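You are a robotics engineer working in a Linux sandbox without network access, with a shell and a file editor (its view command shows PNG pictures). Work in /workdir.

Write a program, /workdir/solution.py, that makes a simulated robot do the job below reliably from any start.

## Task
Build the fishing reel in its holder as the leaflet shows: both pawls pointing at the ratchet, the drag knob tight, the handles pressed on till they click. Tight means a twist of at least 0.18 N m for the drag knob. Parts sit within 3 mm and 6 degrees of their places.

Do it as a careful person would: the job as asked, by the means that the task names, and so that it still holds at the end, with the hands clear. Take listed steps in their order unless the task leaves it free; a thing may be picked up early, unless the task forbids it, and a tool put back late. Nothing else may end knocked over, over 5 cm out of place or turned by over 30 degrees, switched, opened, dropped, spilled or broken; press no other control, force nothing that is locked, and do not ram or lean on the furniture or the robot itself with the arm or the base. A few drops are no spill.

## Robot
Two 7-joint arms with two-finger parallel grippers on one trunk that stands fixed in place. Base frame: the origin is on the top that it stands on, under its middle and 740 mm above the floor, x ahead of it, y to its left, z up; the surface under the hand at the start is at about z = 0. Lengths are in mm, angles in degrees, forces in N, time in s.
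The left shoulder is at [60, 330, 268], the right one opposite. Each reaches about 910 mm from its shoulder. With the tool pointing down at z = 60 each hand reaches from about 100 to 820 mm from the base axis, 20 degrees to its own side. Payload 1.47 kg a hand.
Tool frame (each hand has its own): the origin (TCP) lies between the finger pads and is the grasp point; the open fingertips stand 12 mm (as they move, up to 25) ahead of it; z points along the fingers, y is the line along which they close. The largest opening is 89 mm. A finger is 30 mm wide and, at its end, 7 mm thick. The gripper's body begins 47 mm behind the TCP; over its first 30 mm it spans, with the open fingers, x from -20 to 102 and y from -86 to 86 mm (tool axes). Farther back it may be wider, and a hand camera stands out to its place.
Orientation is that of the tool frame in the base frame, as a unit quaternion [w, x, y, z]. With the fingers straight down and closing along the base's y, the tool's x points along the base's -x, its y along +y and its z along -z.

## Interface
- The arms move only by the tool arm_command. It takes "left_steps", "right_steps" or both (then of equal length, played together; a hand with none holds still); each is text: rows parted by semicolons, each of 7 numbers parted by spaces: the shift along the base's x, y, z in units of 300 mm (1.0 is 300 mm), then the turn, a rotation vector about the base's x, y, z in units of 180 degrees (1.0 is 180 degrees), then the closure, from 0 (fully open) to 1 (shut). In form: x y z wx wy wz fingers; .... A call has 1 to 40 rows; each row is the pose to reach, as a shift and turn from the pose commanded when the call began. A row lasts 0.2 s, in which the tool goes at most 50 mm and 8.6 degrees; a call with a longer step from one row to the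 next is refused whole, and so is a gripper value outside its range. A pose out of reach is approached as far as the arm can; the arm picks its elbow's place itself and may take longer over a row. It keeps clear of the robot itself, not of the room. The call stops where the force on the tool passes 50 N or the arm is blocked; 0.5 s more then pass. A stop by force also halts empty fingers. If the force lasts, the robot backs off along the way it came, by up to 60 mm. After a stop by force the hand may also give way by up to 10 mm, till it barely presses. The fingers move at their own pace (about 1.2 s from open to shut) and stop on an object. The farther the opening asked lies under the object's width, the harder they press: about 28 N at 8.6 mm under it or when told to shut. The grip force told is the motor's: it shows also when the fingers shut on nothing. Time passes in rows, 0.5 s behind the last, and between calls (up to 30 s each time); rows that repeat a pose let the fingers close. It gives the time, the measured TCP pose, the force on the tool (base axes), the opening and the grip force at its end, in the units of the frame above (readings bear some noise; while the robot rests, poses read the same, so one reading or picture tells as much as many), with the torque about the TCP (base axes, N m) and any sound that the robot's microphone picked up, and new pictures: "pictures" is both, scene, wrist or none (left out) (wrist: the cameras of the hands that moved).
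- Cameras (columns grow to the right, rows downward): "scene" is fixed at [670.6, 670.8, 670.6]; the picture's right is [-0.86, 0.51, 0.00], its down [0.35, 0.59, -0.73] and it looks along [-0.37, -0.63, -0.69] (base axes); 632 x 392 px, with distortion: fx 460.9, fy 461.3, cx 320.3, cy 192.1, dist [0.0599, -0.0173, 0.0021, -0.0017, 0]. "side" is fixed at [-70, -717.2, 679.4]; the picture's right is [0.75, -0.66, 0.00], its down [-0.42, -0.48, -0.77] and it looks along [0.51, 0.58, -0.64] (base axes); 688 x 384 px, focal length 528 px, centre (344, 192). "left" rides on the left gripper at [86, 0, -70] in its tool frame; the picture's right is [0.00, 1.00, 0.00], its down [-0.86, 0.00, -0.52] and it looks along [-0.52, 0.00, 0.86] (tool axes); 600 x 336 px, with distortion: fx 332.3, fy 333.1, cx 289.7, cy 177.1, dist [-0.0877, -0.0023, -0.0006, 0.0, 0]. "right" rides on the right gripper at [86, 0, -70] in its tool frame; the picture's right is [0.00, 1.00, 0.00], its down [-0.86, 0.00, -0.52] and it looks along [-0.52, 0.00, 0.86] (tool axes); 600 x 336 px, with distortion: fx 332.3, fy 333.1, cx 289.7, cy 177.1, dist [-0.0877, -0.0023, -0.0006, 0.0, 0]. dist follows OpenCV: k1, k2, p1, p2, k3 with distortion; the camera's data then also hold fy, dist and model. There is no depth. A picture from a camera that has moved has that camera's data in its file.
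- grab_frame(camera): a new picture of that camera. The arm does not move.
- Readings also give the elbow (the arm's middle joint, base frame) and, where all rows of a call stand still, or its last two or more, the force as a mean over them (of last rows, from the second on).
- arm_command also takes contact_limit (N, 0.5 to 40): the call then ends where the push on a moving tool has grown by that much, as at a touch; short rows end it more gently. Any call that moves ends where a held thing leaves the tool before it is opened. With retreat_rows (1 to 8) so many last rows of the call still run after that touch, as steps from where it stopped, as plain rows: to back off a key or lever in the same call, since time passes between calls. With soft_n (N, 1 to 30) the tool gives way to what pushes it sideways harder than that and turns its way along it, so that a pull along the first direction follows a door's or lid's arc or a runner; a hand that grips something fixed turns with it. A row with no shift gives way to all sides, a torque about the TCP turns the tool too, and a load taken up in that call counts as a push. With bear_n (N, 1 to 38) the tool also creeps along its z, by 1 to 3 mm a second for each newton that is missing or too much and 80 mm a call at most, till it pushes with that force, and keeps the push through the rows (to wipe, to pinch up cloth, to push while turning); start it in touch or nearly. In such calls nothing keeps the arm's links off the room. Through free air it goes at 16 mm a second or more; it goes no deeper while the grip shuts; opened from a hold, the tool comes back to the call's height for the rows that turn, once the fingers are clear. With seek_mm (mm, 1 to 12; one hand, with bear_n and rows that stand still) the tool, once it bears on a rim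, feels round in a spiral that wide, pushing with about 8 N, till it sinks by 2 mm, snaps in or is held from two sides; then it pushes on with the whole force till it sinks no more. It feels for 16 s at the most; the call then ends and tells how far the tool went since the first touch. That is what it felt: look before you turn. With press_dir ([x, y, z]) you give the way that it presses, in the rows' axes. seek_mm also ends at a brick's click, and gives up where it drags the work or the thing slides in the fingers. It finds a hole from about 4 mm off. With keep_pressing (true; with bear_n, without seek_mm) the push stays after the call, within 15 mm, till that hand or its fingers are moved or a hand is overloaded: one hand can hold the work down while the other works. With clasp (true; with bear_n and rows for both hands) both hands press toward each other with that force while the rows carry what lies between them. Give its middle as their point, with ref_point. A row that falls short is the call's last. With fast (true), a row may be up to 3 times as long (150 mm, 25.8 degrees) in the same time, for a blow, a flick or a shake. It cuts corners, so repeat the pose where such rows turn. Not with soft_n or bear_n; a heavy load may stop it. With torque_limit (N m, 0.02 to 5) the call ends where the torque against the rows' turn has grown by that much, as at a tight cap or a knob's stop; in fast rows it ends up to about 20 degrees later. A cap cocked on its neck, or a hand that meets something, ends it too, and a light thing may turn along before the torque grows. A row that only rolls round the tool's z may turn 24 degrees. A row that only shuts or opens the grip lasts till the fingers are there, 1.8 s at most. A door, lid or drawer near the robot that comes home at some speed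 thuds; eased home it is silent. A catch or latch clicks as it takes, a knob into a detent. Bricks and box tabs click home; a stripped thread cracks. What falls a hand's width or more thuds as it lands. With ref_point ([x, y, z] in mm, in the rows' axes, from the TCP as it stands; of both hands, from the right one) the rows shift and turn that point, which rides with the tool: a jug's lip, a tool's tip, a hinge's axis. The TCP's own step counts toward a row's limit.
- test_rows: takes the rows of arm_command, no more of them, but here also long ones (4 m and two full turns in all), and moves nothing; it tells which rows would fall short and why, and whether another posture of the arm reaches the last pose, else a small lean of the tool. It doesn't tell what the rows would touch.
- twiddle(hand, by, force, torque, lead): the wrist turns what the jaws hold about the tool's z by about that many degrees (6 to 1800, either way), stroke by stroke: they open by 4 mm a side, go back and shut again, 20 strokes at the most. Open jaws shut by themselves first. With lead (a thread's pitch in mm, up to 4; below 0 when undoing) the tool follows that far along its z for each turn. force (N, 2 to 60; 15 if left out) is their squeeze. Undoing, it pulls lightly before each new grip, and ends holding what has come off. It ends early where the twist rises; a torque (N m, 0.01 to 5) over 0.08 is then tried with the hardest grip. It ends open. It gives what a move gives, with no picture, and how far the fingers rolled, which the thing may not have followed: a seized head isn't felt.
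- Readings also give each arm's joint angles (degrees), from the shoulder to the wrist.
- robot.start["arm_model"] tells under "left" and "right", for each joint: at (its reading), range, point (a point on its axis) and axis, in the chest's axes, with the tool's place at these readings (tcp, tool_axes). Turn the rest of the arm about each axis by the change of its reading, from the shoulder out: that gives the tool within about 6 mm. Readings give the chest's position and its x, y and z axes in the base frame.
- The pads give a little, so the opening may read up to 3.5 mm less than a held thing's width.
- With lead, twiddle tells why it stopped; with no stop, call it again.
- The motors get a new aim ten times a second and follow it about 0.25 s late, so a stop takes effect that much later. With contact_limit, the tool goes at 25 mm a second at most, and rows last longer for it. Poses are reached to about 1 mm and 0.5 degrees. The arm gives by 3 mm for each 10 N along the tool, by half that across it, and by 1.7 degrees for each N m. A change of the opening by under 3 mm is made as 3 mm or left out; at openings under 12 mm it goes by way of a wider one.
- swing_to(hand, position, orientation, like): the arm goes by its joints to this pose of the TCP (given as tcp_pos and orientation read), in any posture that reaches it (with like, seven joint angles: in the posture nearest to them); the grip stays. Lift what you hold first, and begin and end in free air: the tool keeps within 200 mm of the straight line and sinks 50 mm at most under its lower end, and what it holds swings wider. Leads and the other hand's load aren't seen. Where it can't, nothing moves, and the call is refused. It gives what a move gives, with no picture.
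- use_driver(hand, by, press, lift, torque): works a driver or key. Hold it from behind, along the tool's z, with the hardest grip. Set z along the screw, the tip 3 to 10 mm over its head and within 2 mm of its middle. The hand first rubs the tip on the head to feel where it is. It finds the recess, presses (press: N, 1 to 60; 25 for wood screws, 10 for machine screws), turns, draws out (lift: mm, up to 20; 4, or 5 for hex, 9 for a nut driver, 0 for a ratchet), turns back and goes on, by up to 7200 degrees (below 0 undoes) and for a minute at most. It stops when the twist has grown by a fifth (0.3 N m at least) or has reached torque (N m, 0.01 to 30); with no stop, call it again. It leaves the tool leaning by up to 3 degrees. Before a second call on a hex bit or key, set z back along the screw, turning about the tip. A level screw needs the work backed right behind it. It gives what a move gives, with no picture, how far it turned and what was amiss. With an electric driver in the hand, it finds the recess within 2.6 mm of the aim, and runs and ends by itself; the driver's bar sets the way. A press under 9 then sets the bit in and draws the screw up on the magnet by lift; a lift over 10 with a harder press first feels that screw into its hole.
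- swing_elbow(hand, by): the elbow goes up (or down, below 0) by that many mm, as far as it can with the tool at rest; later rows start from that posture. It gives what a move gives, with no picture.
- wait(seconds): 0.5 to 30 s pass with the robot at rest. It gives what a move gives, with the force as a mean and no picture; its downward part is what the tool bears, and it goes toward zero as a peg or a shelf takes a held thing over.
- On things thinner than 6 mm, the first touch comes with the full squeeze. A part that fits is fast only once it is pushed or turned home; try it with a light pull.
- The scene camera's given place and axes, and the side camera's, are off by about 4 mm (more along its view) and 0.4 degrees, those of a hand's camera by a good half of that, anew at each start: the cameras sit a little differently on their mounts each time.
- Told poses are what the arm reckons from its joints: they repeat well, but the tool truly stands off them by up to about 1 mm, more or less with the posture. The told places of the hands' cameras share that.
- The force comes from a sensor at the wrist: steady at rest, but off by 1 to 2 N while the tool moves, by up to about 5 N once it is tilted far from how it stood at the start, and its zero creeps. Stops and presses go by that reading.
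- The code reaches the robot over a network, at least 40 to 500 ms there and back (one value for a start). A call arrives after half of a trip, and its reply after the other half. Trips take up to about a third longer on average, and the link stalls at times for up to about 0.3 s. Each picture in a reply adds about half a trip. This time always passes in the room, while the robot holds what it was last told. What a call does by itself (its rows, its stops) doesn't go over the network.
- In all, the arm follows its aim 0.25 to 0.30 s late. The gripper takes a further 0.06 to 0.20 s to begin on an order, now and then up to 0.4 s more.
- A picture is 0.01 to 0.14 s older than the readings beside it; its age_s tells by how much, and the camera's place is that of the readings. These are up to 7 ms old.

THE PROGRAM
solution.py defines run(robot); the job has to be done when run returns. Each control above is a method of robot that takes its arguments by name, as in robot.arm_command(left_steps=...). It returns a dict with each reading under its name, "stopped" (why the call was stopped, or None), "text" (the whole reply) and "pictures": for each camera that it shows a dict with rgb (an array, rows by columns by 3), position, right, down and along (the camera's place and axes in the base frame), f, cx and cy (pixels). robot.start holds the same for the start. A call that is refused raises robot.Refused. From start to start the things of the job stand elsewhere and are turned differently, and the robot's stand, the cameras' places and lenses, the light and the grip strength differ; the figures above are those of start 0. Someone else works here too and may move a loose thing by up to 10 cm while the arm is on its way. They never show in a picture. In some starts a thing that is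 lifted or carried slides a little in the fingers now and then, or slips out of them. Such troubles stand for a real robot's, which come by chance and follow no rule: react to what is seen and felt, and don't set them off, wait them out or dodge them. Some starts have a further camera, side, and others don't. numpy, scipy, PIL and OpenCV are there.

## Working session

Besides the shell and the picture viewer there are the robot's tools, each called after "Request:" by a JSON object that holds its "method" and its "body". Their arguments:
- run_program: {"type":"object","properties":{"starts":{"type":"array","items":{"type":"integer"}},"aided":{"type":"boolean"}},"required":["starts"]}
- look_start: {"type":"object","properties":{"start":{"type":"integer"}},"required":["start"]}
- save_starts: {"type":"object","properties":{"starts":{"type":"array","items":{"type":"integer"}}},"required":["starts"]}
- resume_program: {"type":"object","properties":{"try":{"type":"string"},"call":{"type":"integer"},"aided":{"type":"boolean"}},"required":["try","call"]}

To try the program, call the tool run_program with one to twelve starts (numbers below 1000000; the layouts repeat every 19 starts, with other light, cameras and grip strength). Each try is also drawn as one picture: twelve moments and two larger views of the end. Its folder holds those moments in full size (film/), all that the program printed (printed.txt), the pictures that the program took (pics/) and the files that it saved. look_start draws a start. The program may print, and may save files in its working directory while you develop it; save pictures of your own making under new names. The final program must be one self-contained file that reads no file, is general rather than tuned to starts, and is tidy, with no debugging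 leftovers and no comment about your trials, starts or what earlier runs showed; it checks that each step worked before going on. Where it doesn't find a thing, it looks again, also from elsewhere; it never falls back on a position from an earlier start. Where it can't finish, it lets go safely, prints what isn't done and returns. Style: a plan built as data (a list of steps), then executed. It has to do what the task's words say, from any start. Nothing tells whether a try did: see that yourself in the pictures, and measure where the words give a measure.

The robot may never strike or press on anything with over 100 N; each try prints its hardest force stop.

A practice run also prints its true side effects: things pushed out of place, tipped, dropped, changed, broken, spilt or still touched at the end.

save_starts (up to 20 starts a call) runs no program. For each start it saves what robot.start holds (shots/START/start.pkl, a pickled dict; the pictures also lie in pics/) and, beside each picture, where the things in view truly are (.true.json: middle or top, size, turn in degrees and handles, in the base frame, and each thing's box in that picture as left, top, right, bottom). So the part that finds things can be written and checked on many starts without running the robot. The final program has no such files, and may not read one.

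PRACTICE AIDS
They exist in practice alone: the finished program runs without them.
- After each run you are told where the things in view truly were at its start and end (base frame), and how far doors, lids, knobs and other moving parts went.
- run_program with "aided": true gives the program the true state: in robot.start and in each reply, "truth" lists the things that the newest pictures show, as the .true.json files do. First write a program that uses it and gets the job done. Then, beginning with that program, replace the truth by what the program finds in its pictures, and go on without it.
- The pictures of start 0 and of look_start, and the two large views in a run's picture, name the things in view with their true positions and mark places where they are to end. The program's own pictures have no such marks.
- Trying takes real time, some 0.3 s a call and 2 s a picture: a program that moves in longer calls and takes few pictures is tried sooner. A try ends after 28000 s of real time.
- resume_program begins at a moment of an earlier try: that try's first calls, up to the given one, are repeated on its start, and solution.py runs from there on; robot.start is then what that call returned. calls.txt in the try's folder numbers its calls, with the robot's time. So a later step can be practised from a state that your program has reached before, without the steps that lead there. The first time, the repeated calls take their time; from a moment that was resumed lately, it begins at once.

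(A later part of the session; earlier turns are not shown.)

```bash
cd /workdir; wc -l src/*.py; for k in 0 1 4; do echo == $k; cut -c1-220 runs/013_start$k/log.txt | head -70; done
```

```text
   81 src/a_base.py
  221 src/b_shapes.py
   99 src/c_kin.py
  237 src/d_vision.py
  218 src/e_arm.py
  257 src/f_job.py
  261 src/g_plan.py
   40 src/z_dev.py
 1414 total
== 0
   0.0 #-1 c0 STEP look over the table 0
   0.8 #-1 c1 reply left None {"left joints allow a turn about the tool's z of": [100.0, -360.0]} [340.40 193.20 349.70]
   1.9 #-1 c2 reply right None {"right joints allow a turn about the tool's z of": [320.0, -30.0]} [388.30 -49.20 350.00]
   2.7 #-1 c3 reply left None {"left joints allow a turn about the tool's z of": [100.0, -360.0]} [340.50 193.30 349.60]
  21.1 #4 c15 reply right None {"right joints allow a turn about the tool's z of": [310.0, -200.0]} [149.90 -570.40 330.30]
  37.4 #9 c26 chart leaflet [ 667.5 -142.5] -2.00 0.65
  37.4 #9 c26 chart holder [375. -50.] 0.00 0.94
  37.4 #9 c26 chart frame [262.5 182.5] 54.00 0.85
  37.4 #9 c26 chart spool [ 215.  -217.5] 0.00 0.83
  37.4 #9 c26 chart peg board [512.5 175. ] 114.00 0.88
  37.4 #9 c26 specks [[262.5 182.5] [ 215.  -217.5] [512.5 175. ] [ 522.89 -405.79] [ 270.76 -358.61] [ -78.59 -251.61] [ -94.91 -229.35] [ 424.56 -220.28] [748.79  88.28] [418.97 238.46] [366.6  305.77] [461.55 346.17] 
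  37.4 #9 c26 STEP measure the cameras on the holder 0
  39.0 #9 c27 reply right None {"right joints allow a turn about the tool's z of": [260.0, -180.0]} [329.70 -39.60 329.80]
  41.3 #10 c30 reply right None {"right joints allow a turn about the tool's z of": [220.0, -120.0]} [375.10 -35.90 165.50]
  46.3 #11 c33 reply right None {"right joints allow a turn about the tool's z of": [50.0, -290.0]} [377.70 -63.70 166.00]
  49.0 #12 c36 reply right None {"right joints allow a turn about the tool's z of": [30.0, -320.0]} [361.50 27.60 271.10]
  52.2 #13 c39 reply right None {"right joints allow a turn about the tool's z of": [170.0, -270.0]} [310.70 -61.30 151.30]
  54.1 #14 c41 calibrated right 5 0.67 holder[374.44 -49.94 -0.13 y-0.2 t0.0] [375.00 50.00 235.70 y-0.2 t148.9] [372.82 45.33 235.19 y-0.5 t149.1]
  55.8 #14 c42 reply left None {"left joints allow a turn about the tool's z of": [200.0, -310.0]} [150.10 569.80 330.10]
  62.8 #15 c46 reply left None {"left joints allow a turn about the tool's z of": [140.0, -220.0]} [375.10 -63.90 166.20]
  67.8 #16 c49 reply left None {"left joints allow a turn about the tool's z of": [300.0, -40.0]} [377.50 -36.30 166.00]
  70.9 #17 c52 reply left None {"left joints allow a turn about the tool's z of": [330.0, -40.0]} [361.60 -127.50 272.00]
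  74.5 #18 c55 reply left None {"left joints allow a turn about the tool's z of": [270.0, -80.0]} [310.80 -38.90 151.50]
  76.5 #19 c57 calibrated left 5 0.73 holder[373.92 -49.34 -0.38 y-0.5 t0.0] [374.50 -149.40 236.40 y-180.0 t148.9] [375.34 -148.97 235.37 y179.7 t149.1]
  76.5 #19 c57 STEP put the frame on the holder 0
  78.3 #19 c58 reply left None {"left joints allow a turn about the tool's z of": [220.0, -150.0]} [409.00 -56.00 162.60]
  80.5 #20 c60 recognise [262.5 182.5  36.5] [[frame[262.74 179.71 0.00 y57.8 t0.0] 0.54]] 0.91
  84.5 #20 c61 reply left None {"left joints allow a turn about the tool's z of": [350.0, -120.0]} [256.70 172.00 186.10]
  85.6 #21 c63 pick look frame[262.26 179.39 0.00 y58.2 t0.0] 0.46
  87.9 #21 c64 reply left None {"left joints allow a turn about the tool's z of": [320.0, -130.0]} [262.60 179.50 100.40]
  87.9 #22 c65 pick look frame[262.08 179.02 0.00 y58.2 t0.0] 0.44
  90.2 #22 c66 reply left None {"left joints allow a turn about the tool's z of": [310.0, -110.0]} [261.70 179.50 66.10]
  91.6 #22 c67 reply left None {"left joints allow a turn about the tool's z of": [310.0, -110.0]} [262.00 179.40 60.10]
  92.8 #22 c68 reply left None {"left joints allow a turn about the tool's z of": [310.0, -110.0]} [262.10 179.30 60.20]
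  92.8 #22 c68 gripped 10.0 0.39 [ 0.5  0.2 -0.1]
  95.0 #22 c69 reply left None {"left joints allow a turn about the tool's z of": [340.0, -130.0]} [262.00 179.00 170.40]
  95.0 #23 c70 load frame[261.32 178.70 109.77 y58.1 t0.0] 0.42 [-0.36 -0.42  0.43]
 102.7 #23 c72 reply left None {"left joints allow a turn about the tool's z of": [140.0, -250.0]} [373.40 -49.60 90.50]
 102.7 #24 c73 reel holder[373.71 -49.40 -0.65 y-0.6 t0.0] 0.75
 102.7 #24 c73 load frame[373.23 -48.28 29.39 y-90.2 t0.3] 0.44 [-0.44  0.69  0.48]
 103.9 #24 c74 reply left None {"left joints allow a turn about the tool's z of": [140.0, -250.0]} [373.90 -51.10 88.00]
 107.2 #24 c75 reply left stopped in row 14 (left hand): the force on the tool changed by as much as was asked; the commanded pose now lies on the row's line, as far along as the tool got {"left joints allow a turn about
 107.2 #24 c75 lowered frame 0 [0 0] -0.46 8 [-0.1  0.1 -1.9] [-0.51 -0.18]
 108.2 #24 c76 reply left None {"left joints allow a turn about the tool's z of": [170.0, -250.0]} [373.80 -50.30 76.20]
 109.6 #24 c77 reply left None {"left joints allow a turn about the tool's z of": [140.0, -220.0]} [373.30 -50.40 134.70]
 111.5 #24 c78 reply left None {"left joints allow a turn about the tool's z of": [140.0, -220.0]} [373.50 -50.30 134.90]
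 114.3 #25 c80 reel holder[373.51 -49.64 -0.51 y-0.4 t0.0] 0.61
 114.3 #25 c80 frame [-0.10 0.07 15.54 y-89.9 t0.3] 0.60
 114.3 #25 c80 check frame[373.25 -49.65 13.98 y-90.4 t0.3] 0.63 [ 0.   -0.26 -1.5 ] -0.00
 114.3 #25 c80 STEP put the ratchet on the frame 0
 116.0 #25 c81 reply right None {"right joints allow a turn about the tool's z of": [310.0, -200.0]} [149.70 -570.20 329.80]
 119.4 #25 c82 PRINT put the ratchet on the frame: there is no clear way for the arm
 119.4 #25 c82 STEP put the ratchet on the frame 1
 120.4 #25 c83 reply right None {"right joints allow a turn about the tool's z of": [310.0, -200.0]} [149.70 -570.20 329.80]
 125.6 #26 c85 recognise [ -94.91 -229.35   16.  ] [] 0.14
 125.6 #26 c85 recognise [ -78.59 -251.61   16.  ] [] 0.17
 126.8 #26 c86 reply right None {"right joints allow a turn about the tool's z of": [90.0, -290.0]} [-101.30 -239.70 166.20]
 126.8 #26 c86 PRINT put the ratchet on the frame: there is no clear way for the arm
 126.8 #26 c86 STEP put the ratchet on the frame 2
 127.7 #26 c87 reply right None {"right joints allow a turn about the tool's z of": [90.0, -290.0]} [-101.30 -239.70 166.20]
 131.6 #27 c89 recognise [ 270.76 -358.61   16.  ] [[handle[281.28 -363.50 7.73 y144.0 t88.0] 0.56] [handle[260.66 -348.70 7.73 y-35.8 t88.0] 0.38] [ratchet[271.18 -352.47 0.00 y0.0 t0.0] 0.13]] 0.73
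 132.7 #27 c90 reply left None {"left joints allow a turn about the tool's z of": [200.0, -310.0]} [150.20 570.70 329.80]
 139.1 #28 c93 recognise [366.6  305.77  16.  ] [[pawl[364.48 305.39 0.00 y27.4 t0.0] 0.69]] 0.87
 140.2 #28 c94 reply left None {"left joints allow a turn about the tool's z of": [230.0, -210.0]} [354.40 305.90 166.00]
 143.3 #29 c96 recognise [ 424.56 -220.28   16.  ] [[drag knob[419.36 -218.13 0.00 y12.0 t0.0] 0.64] [cork washer[415.90 -215.29 0.00 y0.0 t0.0] 0.23] [ratchet[418.10 -216.28 0.00 y0.0 t0.0] 0.17]] 0.81
 145.3 #29 c97 reply left None {"left joints allow a turn about the tool's z of": [190.0, -200.0]} [418.30 -209.90 165.80]
 147.4 #30 c99 recognise [418.97 238.46  16.  ] [[pawl[418.99 239.92 0.00 y-69.3 t0.0] 0.61]] 0.81
 148.5 #30 c100 reply left None {"left joints allow a turn about the tool's z of": [240.0, -200.0]} [407.10 238.30 165.50]
 149.9 #31 c102 recognise [461.55 346.17  16.  ] [[drag knob[463.24 346.31 0.00 y17.1 t0.0] 0.36] [cork washer[458.25 346.37 0.00 y0.0 t0.0] 0.22]] 0.86
 151.1 #31 c103 reply right None {"right joints allow a turn about the tool's z of": [310.0, -200.0]} [150.20 -569.80 329.70]
== 1
   0.0 #-1 c0 STEP look over the table 0
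   1.0 #-1 c1 reply left None {"left joints allow a turn about the tool's z of": [100.0, -360.0]} [349.80 175.40 358.10]
   2.4 #-1 c2 reply right None {"right joints allow a turn about the tool's z of": [330.0, -20.0]} [445.20 -125.90 349.40]
   3.5 #-1 c3 reply left None {"left joints allow a turn about the tool's z of": [100.0, -360.0]} [349.80 175.40 358.10]
  25.3 #4 c15 reply right None {"right joints allow a turn about the tool's z of": [310.0, -200.0]} [150.00 -570.30 330.00]
  44.1 #9 c26 chart leaflet [ 617.5 -170. ] 2.00 0.68
  44.1 #9 c26 chart holder [ 327.5 -100. ] 0.00 0.96
  44.1 #9 c26 chart frame [210.  95.] -78.00 0.84
  44.1 #9 c26 chart spool [ 330.  -352.5] 0.00 0.86
  44.1 #9 c26 chart peg board [435.  102.5] 102.00 0.86
  44.1 #9 c26 specks [[210.  95.] [ 330.  -352.5] [435.  102.5] [ 459.8  -407.33] [ 213.   -341.34] [ 247.03 -235.06] [ 722.5 -140. ] [368.84 217.97] [310.18 226.34] [287.51 292.93] [673.63 401.99] [621.98 463.79] [ 54.8
  44.1 #9 c26 STEP measure the cameras on the holder 0
  46.3 #9 c27 reply right None {"right joints allow a turn about the tool's z of": [260.0, -180.0]} [330.20 -40.30 330.00]
  49.4 #10 c30 reply right None {"right joints allow a turn about the tool's z of": [270.0, -130.0]} [328.00 -85.80 165.70]
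  55.2 #11 c33 reply right None {"right joints allow a turn about the tool's z of": [60.0, -340.0]} [330.30 -113.70 166.00]
  58.6 #12 c36 reply right None {"right joints allow a turn about the tool's z of": [30.0, -320.0]} [314.00 -22.40 271.40]
  62.7 #13 c39 reply right None {"right joints allow a turn about the tool's z of": [110.0, -270.0]} [263.80 -111.80 151.90]
  64.6 #14 c41 calibrated right 5 0.72 holder[326.01 -100.35 -0.02 y0.4 t0.0] [328.10 -0.70 235.60 y0.1 t149.0] [327.62 -2.13 235.19 y0.6 t149.2]
  66.9 #14 c42 reply left None {"left joints allow a turn about the tool's z of": [200.0, -310.0]} [149.90 570.00 329.80]
  75.1 #15 c46 reply left None {"left joints allow a turn about the tool's z of": [150.0, -210.0]} [327.70 -114.30 165.60]
  80.9 #16 c49 reply left None {"left joints allow a turn about the tool's z of": [320.0, -40.0]} [330.00 -86.70 165.60]
  84.3 #17 c52 reply left None {"left joints allow a turn about the tool's z of": [270.0, -70.0]} [263.10 -88.60 151.40]
  86.5 #18 c54 calibrated left 4 0.73 holder[325.62 -100.14 0.04 y0.4 t0.0] [328.70 -200.60 235.70 y-179.8 t148.8] [329.15 -199.67 236.13 y-179.4 t148.6]
  86.5 #18 c54 STEP put the frame on the holder 0
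  88.8 #18 c55 reply left None {"left joints allow a turn about the tool's z of": [250.0, -140.0]} [361.40 -106.00 162.80]
  91.2 #19 c57 recognise [210.   95.   36.5] [[frame[213.93 92.98 -0.00 y-77.9 t0.0] 0.55]] 0.81
  96.3 #19 c58 reply left None {"left joints allow a turn about the tool's z of": [230.0, -230.0]} [203.50 106.10 186.80]
  97.7 #20 c60 pick look frame[213.58 93.18 -0.00 y-78.0 t0.0] 0.52
 100.6 #20 c61 reply left None {"left joints allow a turn about the tool's z of": [220.0, -230.0]} [213.50 93.20 100.40]
 100.6 #21 c62 pick look frame[213.57 93.34 -0.00 y-78.5 t0.0] 0.48
 103.3 #21 c63 reply left None {"left joints allow a turn about the tool's z of": [210.0, -230.0]} [213.60 92.90 66.20]
 105.2 #21 c64 reply left None {"left joints allow a turn about the tool's z of": [210.0, -230.0]} [213.90 94.00 59.60]
 106.6 #21 c65 reply left None {"left joints allow a turn about the tool's z of": [210.0, -230.0]} [214.10 92.60 59.60]
 106.6 #21 c65 gripped 9.6 0.92 [ 0.  -0.4  0.3]
 109.0 #21 c66 reply left None {"left joints allow a turn about the tool's z of": [230.0, -240.0]} [213.60 93.60 170.30]
 109.0 #22 c67 load frame[213.46 94.39 109.89 y-79.3 t0.0] 0.47 [ 0.13 -0.17  0.81]
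 115.8 #22 c69 reply left None {"left joints allow a turn about the tool's z of": [170.0, -200.0]} [325.60 -100.80 90.40]
 115.8 #23 c70 reel holder[325.27 -100.13 0.13 y0.4 t0.0] 0.73
 115.8 #23 c70 load frame[325.77 -100.08 29.68 y-89.8 t0.2] 0.53 [ 0.16 -0.32  0.31]
 117.5 #23 c71 reply left None {"left joints allow a turn about the tool's z of": [170.0, -200.0]} [324.70 -101.10 88.90]
 121.2 #23 c72 reply left stopped in row 14 (left hand): the force on the tool changed by as much as was asked; the commanded pose now lies on the row's line, as far along as the tool got {"left joints allow a turn about
 121.2 #23 c72 lowered frame 0 [0 0] -0.95 8 [ 0.   0.  -1.5] [ 0.35 -0.1 ]
 122.5 #23 c73 reply left None {"left joints allow a turn about the tool's z of": [200.0, -230.0]} [325.20 -101.60 76.30]
 124.1 #23 c74 reply left None {"left joints allow a turn about the tool's z of": [170.0, -190.0]} [325.10 -100.50 134.80]
 126.2 #23 c75 reply left None {"left joints allow a turn about the tool's z of": [170.0, -190.0]} [325.10 -100.70 134.50]
 128.9 #24 c77 reel holder[325.45 -100.18 -0.05 y0.4 t0.0] 0.62
 128.9 #24 c77 frame [0.15 -0.64 15.05 y-89.0 t0.2] 0.62
 128.9 #24 c77 check frame[325.48 -100.85 14.19 y-88.6 t0.2] 0.65 [ 0.66  0.02 -1.75] 1.02
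 128.9 #24 c77 STEP put the ratchet on the frame 0
 131.1 #24 c78 reply left None {"left joints allow a turn about the tool's z of": [250.0, -100.0]} [302.70 -100.00 165.20]
 134.1 #25 c80 recognise [ 247.03 -235.06   16.  ] [[drag knob[246.84 -232.70 0.00 y28.3 t0.0] 0.71] [cork washer[245.38 -229.18 0.00 y0.0 t0.0] 0.25] [ratchet[246.30 -230.78 0.00 y0.0 t0.0] 0.18]] 0.83
 135.8 #25 c81 reply left None {"left joints allow a turn about the tool's z of": [20.0, -230.0]} [247.00 -222.90 165.70]
 138.6 #26 c83 recognise [310.18 226.34  16.  ] [[pawl[309.73 226.79 -0.00 y-115.4 t0.0] 0.73]] 0.86
 138.6 #26 c83 recognise [368.84 217.97  16.  ] [[pawl[369.13 218.42 0.00 y-147.6 t0.0] 0.72]] 0.87
 138.6 #26 c83 recognise [287.51 292.93  16.  ] [[drag knob[286.69 288.73 0.00 y15.3 t0.0] 0.36] [cork washer[286.61 294.24 0.00 y0.0 t0.0] 0.30]] 0.85
 140.6 #26 c84 reply left None {"left joints allow a turn about the tool's z of": [130.0, -320.0]} [316.30 237.30 165.90]
 140.6 #26 c84 refused left [  16.4  -33.8   -3.6  157.7    9.    59.5 -111.5] [ 71.9   39.83   3.6   72.74   5.52  60.57 -47.91] it found no way there; nothing moved
 143.5 #26 c85 refused left [ 38.7   3.    5.5 115.2   6.8  60.2 -79.6] [ 71.9   39.83   3.6   72.74   5.52  60.57 -47.91] it found no way there; nothing moved
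 145.3 #26 c86 refused left [ 53.2  21.3   7.2  94.1   4.8  60.4 -63. ] [ 71.9   39.83   3.6   72.74   5.52  60.57 -47.91] it found no way there; nothing moved
 145.3 #26 c86 PRINT put the ratchet on the frame: the arm cannot go there: it found no way there; nothing moved
 145.3 #26 c86 STEP put the ratchet on the frame 1
 146.7 #26 c87 reply right None {"right joints allow a turn about the tool's z of": [180.0, -200.0]} [150.10 -570.00 329.60]
 155.1 #27 c90 recognise [ 213.   -341.34   16.  ] [[handle[213.20 -328.51 7.73 y-92.7 t88.0] 0.55] [handle[212.39 -353.76 7.73 y89.1 t88.0] 0.36] [handle[212.39 -338.32 0.00 y0.0 t0.0] 0.16] [ratchet[215.51 -339.33 0.00
 157.6 #27 c91 reply left None {"left joints allow a turn about the tool's z of": [200.0, -310.0]} [149.80 570.10 330.20]
 164.3 #28 c94 recognise [ 54.83 574.3   16.  ] [] 0.34
 164.3 #28 c94 recognise [ 17.88 583.38  16.  ] [] 0.26
 164.3 #28 c94 recognise [ 19.27 618.6   16.  ] [] 0.20
 166.1 #28 c95 reply left None {"left joints allow a turn about the tool's z of": [140.0, -330.0]} [42.80 574.10 166.10]
 171.5 #29 c97 recognise [129.38 563.36  16.  ] [] 0.14
 171.5 #29 c97 recognise [135.66 586.97  16.  ] [] 0.13
== 4
   0.0 #-1 c0 STEP look over the table 0
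   1.1 #-1 c1 reply left None {"left joints allow a turn about the tool's z of": [70.0, -350.0]} [434.30 294.30 350.50]
   2.4 #-1 c2 reply right None {"right joints allow a turn about the tool's z of": [320.0, -20.0]} [502.10 -108.80 349.70]
   3.2 #-1 c3 reply left None {"left joints allow a turn about the tool's z of": [70.0, -350.0]} [434.30 294.40 350.10]
  22.9 #4 c15 reply right None {"right joints allow a turn about the tool's z of": [310.0, -200.0]} [150.00 -569.90 330.00]
  40.2 #9 c26 chart leaflet [655. -75.] 2.00 0.61
  40.2 #9 c26 chart holder [375. -50.] 0.00 0.95
  40.2 #9 c26 chart frame [257.5 142.5] -36.00 0.84
  40.2 #9 c26 chart spool [ 220. -240.] 0.00 0.84
  40.2 #9 c26 chart peg board [472.5 162.5] 66.00 0.91
  40.2 #9 c26 specks [[257.5 142.5] [ 220. -240.] [472.5 162.5] [ 465.53 -405.68] [ 462.   -311.68] [ 475.22 -256.58] [ -75.29 -253.46] [ -87.89 -104.57] [-93.8   94.78] [-73.09 104.97] [387.03 231.49] [-77.13 239.23] [2
  40.2 #9 c26 STEP measure the cameras on the holder 0
  42.0 #9 c27 reply right None {"right joints allow a turn about the tool's z of": [260.0, -180.0]} [329.90 -39.60 330.10]
  44.6 #10 c30 reply right None {"right joints allow a turn about the tool's z of": [220.0, -120.0]} [375.50 -35.90 165.70]
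  50.0 #11 c33 reply right None {"right joints allow a turn about the tool's z of": [50.0, -290.0]} [377.10 -64.40 165.80]
  52.9 #12 c36 reply right None {"right joints allow a turn about the tool's z of": [30.0, -320.0]} [361.10 27.90 271.40]
  56.4 #13 c39 reply right None {"right joints allow a turn about the tool's z of": [170.0, -270.0]} [311.20 -61.40 151.50]
  58.3 #14 c41 calibrated right 5 0.73 holder[374.39 -49.58 -0.07 y0.7 t0.0] [374.80 49.10 236.10 y0.1 t149.2] [375.78 48.27 236.54 y0.5 t149.1]
  60.2 #14 c42 reply left None {"left joints allow a turn about the tool's z of": [200.0, -310.0]} [149.90 569.90 329.70]
  69.0 #15 c46 reply left None {"left joints allow a turn about the tool's z of": [140.0, -220.0]} [375.30 -63.60 165.60]
  74.3 #16 c49 reply left None {"left joints allow a turn about the tool's z of": [300.0, -40.0]} [377.80 -36.40 165.70]
  77.6 #17 c52 reply left None {"left joints allow a turn about the tool's z of": [330.0, -40.0]} [361.90 -127.30 271.90]
  81.5 #18 c55 reply left None {"left joints allow a turn about the tool's z of": [270.0, -80.0]} [310.90 -38.80 151.30]
  83.6 #19 c57 calibrated left 5 0.73 holder[374.09 -50.14 -0.24 y0.4 t0.0] [374.80 -149.30 235.70 y-179.9 t148.8] [375.09 -148.49 237.33 y-179.5 t149.0]
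  83.6 #19 c57 STEP put the frame on the holder 0
  85.7 #19 c58 reply left None {"left joints allow a turn about the tool's z of": [220.0, -150.0]} [409.40 -55.90 162.60]
  88.0 #20 c60 recognise [257.5 142.5  36.5] [[frame[259.91 139.16 0.00 y-33.2 t0.0] 0.43]] 0.81
  88.0 #20 c60 recognise [216.47 280.32  16.  ] [[pawl[215.74 275.45 0.00 y65.4 t0.0] 0.64]] 0.78
  92.5 #20 c61 reply left None {"left joints allow a turn about the tool's z of": [250.0, -220.0]} [246.30 149.10 186.20]
  95.0 #21 c63 pick look frame[260.06 139.76 0.00 y-34.9 t0.0] 0.49
  97.6 #21 c64 reply left None {"left joints allow a turn about the tool's z of": [160.0, -290.0]} [260.10 139.70 100.10]
  97.6 #22 c65 pick look frame[260.24 139.73 0.00 y-38.0 t0.0] 0.50
 100.0 #22 c66 reply left None {"left joints allow a turn about the tool's z of": [150.0, -290.0]} [260.10 139.30 66.50]
 101.5 #22 c67 reply left None {"left joints allow a turn about the tool's z of": [150.0, -280.0]} [260.40 139.30 60.30]
 102.8 #22 c68 reply left None {"left joints allow a turn about the tool's z of": [150.0, -280.0]} [260.40 139.30 60.40]
 102.8 #22 c68 gripped 9.7 0.49 [-0.2 -0.2  0.7]
 105.1 #22 c69 reply left None {"left joints allow a turn about the tool's z of": [170.0, -290.0]} [260.00 139.40 170.80]
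 105.1 #23 c70 load frame[259.95 140.17 109.54 y-38.2 t0.2] 0.50 [-0.18  0.31  0.86]
 111.5 #23 c72 reply left None {"left joints allow a turn about the tool's z of": [70.0, -330.0]} [373.40 -50.50 91.20]
 111.5 #24 c73 reel holder[374.22 -50.20 -0.45 y0.4 t0.0] 0.72
 111.5 #24 c73 load frame[373.81 -50.70 29.61 y-90.7 t0.3] 0.61 [ 0.4  -0.44  0.33]
 112.9 #24 c74 reply left None {"left joints allow a turn about the tool's z of": [70.0, -330.0]} [374.30 -49.90 89.00]
 116.3 #24 c75 reply left stopped in row 14 (left hand): the force on the tool changed by as much as was asked; the commanded pose now lies on the row's line, as far along as the tool got {"left joints allow a turn about
 116.3 #24 c75 lowered frame 0 [0 0] -0.75 8 [ 0.   0.  -1.9] [0.09 0.05]
 117.6 #24 c76 reply left None {"left joints allow a turn about the tool's z of": [70.0, -330.0]} [374.10 -50.40 76.60]
 119.1 #24 c77 reply left None {"left joints allow a turn about the tool's z of": [60.0, -290.0]} [374.20 -49.70 134.80]
 121.0 #24 c78 reply left None {"left joints allow a turn about the tool's z of": [60.0, -290.0]} [374.20 -49.90 134.40]
 125.4 #25 c80 reel holder[374.06 -50.09 -0.37 y0.5 t0.0] 0.69
 125.4 #25 c80 frame [0.09 -0.21 15.25 y-89.7 t0.1] 0.70
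 125.4 #25 c80 check frame[374.00 -50.31 14.26 y-89.2 t0.1] 0.71 [ 0.21 -0.06 -1.37] 0.37
 125.4 #25 c80 STEP put the ratchet on the frame 0
 127.2 #25 c81 reply left None {"left joints allow a turn about the tool's z of": [240.0, -110.0]} [351.40 -50.10 164.40]
 127.2 #25 c81 PRINT put the ratchet on the frame: there is no clear way for the arm
 127.2 #25 c81 STEP put the ratchet on the frame 1
 128.2 #25 c82 reply left None {"left joints allow a turn about the tool's z of": [240.0, -110.0]} [351.40 -50.10 164.40]
 128.2 #25 c82 PRINT put the ratchet on the frame: there is no clear way for the arm
 128.2 #25 c82 STEP put the ratchet on the frame 2
 129.2 #25 c83 reply left None {"left joints allow a turn about the tool's z of": [240.0, -110.0]} [351.40 -50.10 164.40]
 129.2 #25 c83 PRINT put the ratchet on the frame: there is no clear way for the arm
 129.2 #25 c83 STEP put the ratchet on the frame 3
 130.3 #25 c84 reply left None {"left joints allow a turn about the tool's z of": [240.0, -110.0]} [351.40 -50.10 164.40]
 130.3 #25 c84 PRINT put the ratchet on the frame: there is no clear way for the arm
 130.3 #25 c84 PRINT Not done: put the ratchet on the frame; put the pawl on the frame; put the pawl on the frame; put the cork washer on the frame; put the spool on the frame; put the brass washer on the frame; put the 
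```

```bash
cd /workdir; cat src/a_base.py src/b_shapes.py src/c_kin.py
```

```text
"""Builds the fishing reel in its holder, as the leaflet shows.

Units are mm, degrees, N and N m. Poses are 4 x 4 matrices in the base frame.
The job is the list PLAN at the end of this file; run() works through it.
"""
from dataclasses import dataclass

import cv2
import numpy as np
from scipy.ndimage import gaussian_filter1d
from scipy.spatial.transform import Rotation

inv = np.linalg.inv
norm = np.linalg.norm


class Trouble(Exception):
    """Something did not go as it should; the step at hand may be tried again."""


# ---------------------------------------------------------------- poses

def shift(x=0.0, y=0.0, z=0.0):
    T = np.eye(4)
    T[:3, 3] = x, y, z
    return T


def turn(x=0.0, y=0.0, z=0.0):
    """The turn by a rotation vector."""
    T = np.eye(4)
    T[:3, :3] = Rotation.from_rotvec([x, y, z], degrees=True).as_matrix()
    return T


def flat(x, y, z=0.0, yaw=0.0):
    return shift(x, y, z) @ turn(z=yaw)


def nudge(step):
    """The pose for three shifts followed by a rotation vector."""
    return shift(*step[:3]) @ turn(*step[3:])


def pointing(point, head, lean=0.0):
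    """The tool at a point, fingers down, with its camera toward the heading.

    A positive lean tips the wrist over to the camera's side.
    """
    return flat(*point, head) @ turn(y=lean) @ turn(x=180)


def apply(T, points):
    return np.asarray(points, float) @ T[:3, :3].T + T[:3, 3]


def rotvec(T):
    return Rotation.from_matrix(T[..., :3, :3]).as_rotvec(degrees=True)


def yaw_of(T):
    return np.degrees(np.arctan2(T[1, 0], T[0, 0]))


def heading_of(tool):
    return np.degrees(np.arctan2(tool[0, 1], -tool[1, 1]))


def tilt_of(T):
    return np.degrees(np.arccos(np.clip(T[2, 2], -1, 1)))


def wrap(angle, period=360):
    return (angle + period / 2) % period - period / 2


def polar(radius, angle):
    angle = np.radians(angle)
    return np.stack([radius * np.cos(angle), radius * np.sin(angle)], -1)


# ---------------------------------------------------------------- shapes

def circle(x, y, radius, z):
    """Points along a level circle and the tangents there."""
    count = int(np.clip(4 * radius, 12, 96))
    angles = (np.arange(count) + 0.5) * 360 / count
    return (np.c_[polar(radius, angles) + (x, y), np.full(count, z)],
            np.c_[polar(1, angles + 90), np.zeros(count)])


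def segment(start, end):
    """Points along a straight edge and the tangents there."""
    span = np.subtract(end, start)
    count = int(np.clip(norm(span) / 1.5, 1, 24))
    steps = (np.arange(count)[:, None] + 0.5) / count
    return start + steps * span, np.tile(span / norm(span), (count, 1))


def rectangle(x0, x1, y0, y1):
    return [(x0, y0), (x1, y0), (x1, y1), (x0, y1)]


class Turned:
    """A solid of revolution about an upright axis; its profile is (radius, height) from the bottom up."""

    def __init__(self, profile, at=(0, 0), bore=0.0, smooth=()):
        self.radii, self.heights = np.array(profile, float).T
        self.at, self.bore = np.array(at, float), bore
        self.low, self.high = self.heights[0], self.heights[-1]
        self.rings = [circle(*at, *point) for i, point in enumerate(profile) if i not in smooth]
        if bore:
            self.rings += [circle(*at, bore, self.low), circle(*at, bore, self.high)]

    def edges(self, eye):
        """The rims, and the flanks as they stand out for an eye at that place."""
        edges = list(self.rings)
        away = eye[:2] - self.at
        toward = np.degrees(np.arctan2(away[1], away[0]))
        for r0, r1, z0, z1 in zip(self.radii, self.radii[1:], self.heights, self.heights[1:]):
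            if z1 - z0 >= 2:
                cosine = (r0 + (r1 - r0) / (z1 - z0) * (eye[2] - z0)) / max(norm(away), 1e-6)
                if abs(cosine) < 1:
                    for angle in toward + np.array([-1, 1]) * np.degrees(np.arccos(cosine)):
                        edges.append(segment(np.r_[self.at + polar(r0, angle), z0],
                                             np.r_[self.at + polar(r1, angle), z1]))
        return edges

    def holds(self, points):
        """Which points lie inside, by a little."""
        out = np.hypot(points[:, 0] - self.at[0], points[:, 1] - self.at[1])
        z = points[:, 2]
        return ((z > self.low + 0.2) & (z < self.high - 0.2) & (out > (self.bore + 0.25 if self.bore else -1))
                & (out < np.interp(z, self.heights, self.radii) - 0.25))

    def gap(self, points):
        out = norm(points[..., :2] - self.at, axis=-1)
        out = np.maximum(out - self.radii.max(), self.bore - out)
        return box_gap(out, np.maximum(points[..., 2] - self.high, self.low - points[..., 2]))

    def slabs(self):
        """Clouds of points whose convex hulls make up the solid."""
        rings = [np.c_[self.at + polar(r, np.arange(0, 360, 15)), np.full(24, z)]
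                 for r, z in zip(self.radii, self.heights)]
        return [np.vstack(pair) for pair in zip(rings, rings[1:])]


class Prism:
    """An upright prism over any outline."""

    def __init__(self, outline, low, high):
        self.outline, self.low, self.high = np.array(outline, float), low, high
        self.corner = self.outline.min(0)
        self.size = self.outline.max(0) - self.corner
        self.sides = list(zip(self.outline, np.roll(self.outline, -1, 0)))
        self.rims = [segment(np.r_[a, z], np.r_[b, z]) for a, b in self.sides for z in (low, high)]
        plan = np.zeros((np.ceil(self.size * 8).astype(int) + 1)[::-1], np.uint8)
        cv2.fillPoly(plan, [np.round((self.outline - self.corner) * 8).astype(np.int32)], 1)
        self.plan = cv2.erode(plan, np.ones((5, 5)), borderValue=0) > 0

    def edges(self, eye):
        return self.rims

    def holds(self, points):
        cells = (points[:, :2] - self.corner) * 8
        inside = ((points[:, 2] > self.low + 0.2) & (points[:, 2] < self.high - 0.2)
                  & (cells > 0).all(1) & (cells < self.size * 8).all(1))
        column, row = np.round(cells[inside]).astype(int).T
        inside[inside] = self.plan[row, column]
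        return inside

    def gap(self, points):
        out = np.abs(points[..., :2] - self.corner - self.size / 2) - self.size / 2
        return box_gap(box_gap(out[..., 0], out[..., 1]),
                       np.maximum(points[..., 2] - self.high, self.low - points[..., 2]))

    def slabs(self):
        return [np.array([(*point, z) for point in self.outline for z in (self.low, self.high)])]


def box_gap(a, b):
    return np.hypot(np.maximum(a, 0), np.maximum(b, 0)) + np.minimum(np.maximum(a, b), 0)


class Shape:
    """Solids, circles (x, y, radius, z) that are marked on them, and plainer solids to keep clear of."""

    def __init__(self, *solids, marks=(), bulk=()):
        self.solids = solids
        self.bulk = bulk or solids
        self.marks = [circle(*mark) for mark in marks]
        self.slabs = [slab for solid in solids for slab in solid.slabs()]
        self.cloud = np.vstack(self.slabs)
        self.height = self.cloud[:, 2].max()
        self.radius = norm(self.cloud[:, :2], axis=1).max()
        self.middle = np.array([0, 0, self.height / 2])

    def edges(self, eye):
        edges = self.marks + [edge for solid in self.solids for edge in solid.edges(eye)]
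        return np.vstack([edge[0] for edge in edges]), np.vstack([edge[1] for edge in edges])

    def holds(self, points):
        inside = (points[:, 2] < self.height) & (np.abs(points[:, :2]).max(1) < self.radius) & (points[:, 2] > 0)
        near = points[inside]
        inside[inside] = np.any([solid.holds(near) for solid in self.solids], 0)
        return inside

    def gap(self, points):
        return np.min([solid.gap(points) for solid in self.bulk], 0)


def star(radii, lobes):
    return polar(np.tile(radii, lobes), np.linspace(0, 360, lobes * len(radii), endpoint=False))


def arc(inner, outer):
    """The outline of the holder's ring, which is open toward -x."""
    angles = np.linspace(-169, 169, 17)
    return np.vstack([polar(outer, angles), polar(inner, angles[::-1])])


@dataclass(frozen=True, eq=False)
class Kind:
    """A sort of thing: its shape, how it can lie, and how it is gripped when it stands upright."""
    name: str
    shape: Shape
    period: int = 0                     # it looks the same after this turn; 0 if it is round
    width: float = 0.0                  # between the fingers
    tips: float = 0.0                   # the fingertips' height over its bottom
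    heads: range = range(0, 360, 15)    # the hand's headings on it
    round_from: float = 0.0             # the height from which any heading would do
    tilts: tuple = (0,)                 # the tilts at which it comes to rest

    def rests(self, step):
        """Its poses at rest on the table with its middle over the origin: a list of turns for each tilt."""
        for tilt in self.tilts:
            pose = turn(y=tilt) @ shift(*-self.shape.middle)
            pose = shift(z=-apply(pose, self.shape.cloud)[:, 2].min()) @ pose
            yield [turn(z=yaw) @ pose for yaw in range(0, 360 if tilt % 180 else self.period or 1, step)]


HOLDER = Kind("holder", Shape(
    Prism(rectangle(-94.35, 79.3, -84.35, 84.35), 0, 15),
    Prism(arc(59.6, 66.8), 16, 24), Prism(arc(56.55, 60.6), 16, 20),
    marks=[(x, y, 4.3, 17.1) for x in (-81.75, 66.7) for y in (-71.75, 71.75)],
    bulk=[Prism(rectangle(-95, 80, -85, 85), 0, 17), Turned([(67, 16), (67, 24)], bore=55.5)]), period=360)
LEAFLET = Kind("leaflet", Shape(
    *[Prism(rectangle(z / 2 - 96.5, 96.5, -210, 210), z, z + 33) for z in range(0, 264, 33)]), period=360)
BOARD = Kind("peg board", Shape(
    Prism(rectangle(-65, 65, -28, 28), 0, 10),
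    *[Turned([(3.5, 10), (3.5, 24)], (x, 0)) for x in (-35, 35)]), period=180)
STRANGER = Kind("thing not yet known", Shape(Turned([(20, 0), (20, 32)])))

FRAME = Kind("frame", Shape(
    Turned([(55, 0), (55, 16)], bore=52), Turned([(52, 0), (52, 4)]),
    Turned([(5, 4), (5, 61.5), (4.1, 62.5), (4.1, 71), (3, 73)], smooth=(2, 3)),
    *[Turned([(2, 4), (2, 16.5), (1.5, 18)], (x, 0), smooth=(1,)) for x in (-32.5, 32.5)],
    Prism(rectangle(-8, 8, -75, -55), 4, 14.5), Prism(rectangle(-32, 32, -83, -75), 6, 25)),
    period=360, width=10, tips=35)
RATCHET = Kind("ratchet", Shape(
    Turned([(14.6, 0), (14.6, 6.5)], bore=5.3), Turned([(11, 6.5), (11, 13)], bore=5.3)),
    width=22, tips=7.5)
PAWL = Kind("pawl", Shape(
    Turned([(7, 0), (7, 12)], bore=2.75), Prism([(5, -4.8), (15, -0.9), (15, 0.9), (5, 4.8)], 0, 6)),
    period=360, width=14, tips=3, heads=range(0, 360, 180), round_from=7)
CORK = Kind("cork washer", Shape(Turned([(18, 0), (18, 5)], bore=5.4)), width=36, tips=-0.5)
SPOOL = Kind("spool", Shape(
    Turned([(51, 0), (51, 3)]), Turned([(36, 3), (36, 22)]), Turned([(51, 22), (51, 25)]),
    Turned([(12, 25), (12, 35)], bore=5.4),
    *[Turned([(2.9, 25), (2.9, 35), (1.9, 37)], (x, 0), smooth=(1,)) for x in (-40, 40)],
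    marks=[(*polar(29, angle), 6.3, 25) for angle in range(30, 360, 60)]),
    period=180, width=24, tips=26.5)
BRASS = Kind("brass washer", Shape(Turned([(13, 0), (13, 4)], bore=5.4)), width=26, tips=-1)
KNOB = Kind("drag knob", Shape(
    Turned([(11, 0), (11, 4)], bore=4.2), Prism(star([13.4, 15.3, 16.1, 15.3], 8), 4, 16), marks=[(0, 0, 4.2, 16)]),
    period=45, width=31, tips=5, heads=range(0, 360, 45))
HANDLE = Kind("handle", Shape(
    Turned([(7.4, 0), (7.5, 14), (8.5, 22), (6, 26)], smooth=(1,)), marks=[(0, 0, 3, 0)]),
    width=17, tips=10, tilts=(0, 88))

SMALL = (RATCHET, PAWL, CORK, BRASS, KNOB, HANDLE)
PEGS = [shift(x, 0, 20) for x in (-35, 35)]


@dataclass(eq=False)
class Thing:
    """One thing of a kind, at a pose."""
    kind: Kind
    pose: np.ndarray

    @property
    def shape(self):
        return self.kind.shape

    @property
    def middle(self):
        return apply(self.pose, self.shape.middle)

    def gap(self, points):
        return self.shape.gap(apply(inv(self.pose), points))


# ---------------------------------------------------------------- the robot's body

FULL_WIDTH = 88.9
WRIST = np.array([0, 0, -247])


def fingertip(width):
    """How far the fingertips stand ahead of the TCP at an opening."""
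    return np.sqrt(55 ** 2 - (width / 2 - 9) ** 2) - 29.7


def hand_balls(width):
    """Balls (x, y, z, radius in the tool frame) that cover a hand."""
    tip, half = fingertip(width), width / 2
    balls = [(-45, 0, -90, 18), (-45, 0, -112, 18), (94, 0, -83, 24), (62, 0, -112, 18)]
    for side in (-1, 1):
        balls += [(x, side * (half + 4), tip - up, 4) for x in (-11.5, -4, 4, 11.5) for up in (4, 11)]
        balls += [(x, side * (half + 7), tip - up, 7.5) for x in (-8, 8) for up in (22, 35, 48)]
        balls += [(0, side * (half + 16), -38, 13), (0, side * (half + 28), -58, 16),
                  (0, side * 14, -85, 38), (0, side * 10, -115, 38)]
    return np.array(balls, float)


class Chain:
    """The kinematics of one arm. All methods take stacks of postures."""

    def __init__(self, model, chest):
        self.at = np.array(model["at"], float)
        self.low, self.high = np.array(model["range"], float).T
        self.points = apply(chest, model["point"])
        self.axes = np.array(model["axis"]) @ chest[:3, :3].T
        self.axes /= norm(self.axes, axis=1, keepdims=True)
        self.twists = np.zeros((7, 4, 4))
        self.twists[:, :3, :3] = np.cross(np.eye(3), self.axes[:, None])
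        self.twists[:, :3, 3] = np.cross(self.points, self.axes)
        self.tool = chest @ shift(*model["tcp"])
        self.tool[:3, :3] = chest[:3, :3] @ np.transpose(model["tool_axes"])
        self.shoulder = self.points[0]
        self.sense = np.sign(self.axes[0, 2])

    def azimuth(self, point):
        return np.degrees(np.arctan2(point[1] - self.shoulder[1], point[0] - self.shoulder[0]))

    def forward(self, joints):
        """The tool's poses, and a point and the axis of each joint."""
        angles = np.radians(joints - self.at)[..., None, None]
        links = np.eye(4) + np.sin(angles) * self.twists + (1 - np.cos(angles)) * (self.twists @ self.twists)
        for i in range(1, 7):
            links[:, i] = links[:, i - 1] @ links[:, i]
        turns = links[..., :3, :3]
        points = (turns @ self.points[..., None])[..., 0] + links[..., :3, 3]
        return links[:, 6] @ self.tool, points, (turns @ self.axes[..., None])[..., 0]

    def solve(self, goals, seeds, margin=4):
        """Postures near the seeds that reach the goals, and which of them do."""
        joints = np.clip(seeds, self.low + margin, self.high - margin)
        for left in range(24, 0, -1):
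            tools, points, axes = self.forward(joints)
            askew = np.degrees(np.cross(tools[:, :3, :3], goals[:, :3, :3], axis=1).sum(2)) / 2
            error = np.c_[goals[:, :3, 3] - tools[:, :3, 3], 3 * askew]
            J = np.concatenate([np.radians(np.cross(axes, tools[:, None, :3, 3] - points)), 3 * axes], 2)
            pull = 0.3 * (seeds - joints) * (left > 8)
            free = np.ones_like(joints)
            for _ in range(2):
                K = J * free[..., None]
                rest = error - np.einsum("nij,ni->nj", K, pull)
                gain = np.linalg.solve(K.transpose(0, 2, 1) @ K + 0.05 * np.eye(6), rest[..., None])
                step = free * pull + (K @ gain)[..., 0]
                free = 1.0 - (((joints <= self.low + margin) & (step < 0))
                              | ((joints >= self.high - margin) & (step > 0)))
            step *= 25 / np.maximum(np.abs(step).max(1, keepdims=True), 25)
            joints = np.clip(joints + step, self.low + margin, self.high - margin)
        return joints, norm((goals - tools)[:, :3] * (100, 100, 100, 1), axis=(1, 2)) < 1.5

    def plain(self, goal):
        """A seed for a goal, with the whole arm in one upright plane."""
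        azimuth = self.azimuth(apply(goal, WRIST))
        return np.array([self.sense * azimuth, 0, 0, 130, 0, 50, -self.sense * wrap(heading_of(goal) - azimuth)])

    def balls(self, joints, width, load=()):
        """Balls that cover the upper arm, forearm, wrist, hand and its load: centres and radii."""
        tools, points, axes = self.forward(joints)
        elbow, wrist = points[:, 3], points[:, 4]
        forearm = wrist + axes[:, 4] * np.sum((elbow - wrist) * axes[:, 4], 1, keepdims=True)
        neck = tools[:, :3, 3] + tools[:, :3, :3] @ WRIST
        centres = [points[:, 0] + t * (elbow - points[:, 0]) for t in np.linspace(0.2, 1, 5)]
        centres += [forearm + t * (wrist - forearm) for t in np.linspace(0, 1, 7)]
        centres += [neck + d * tools[:, :3, 2] for d in (0, 40, 80)]
        hand = np.vstack([hand_balls(width), np.reshape(load, (-1, 4))])
        in_room = hand[:, :3] @ tools[:, :3, :3].transpose(0, 2, 1) + tools[:, None, :3, 3]
        return np.concatenate([np.stack(centres, 1), in_room], 1), np.r_[[56] * 5, [48] * 7, [44] * 3, hand[:, 3]]


def oddness(joints):
    """How far postures are from the plain one, and how near to the wrist's end stop."""
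    return (np.abs(joints[..., 2]) + np.abs(joints[..., 4])
            + 2 * np.maximum(np.abs(joints[..., 6]) - 120, 0) + 2 * np.maximum(joints[..., 3] - 168, 0))
```

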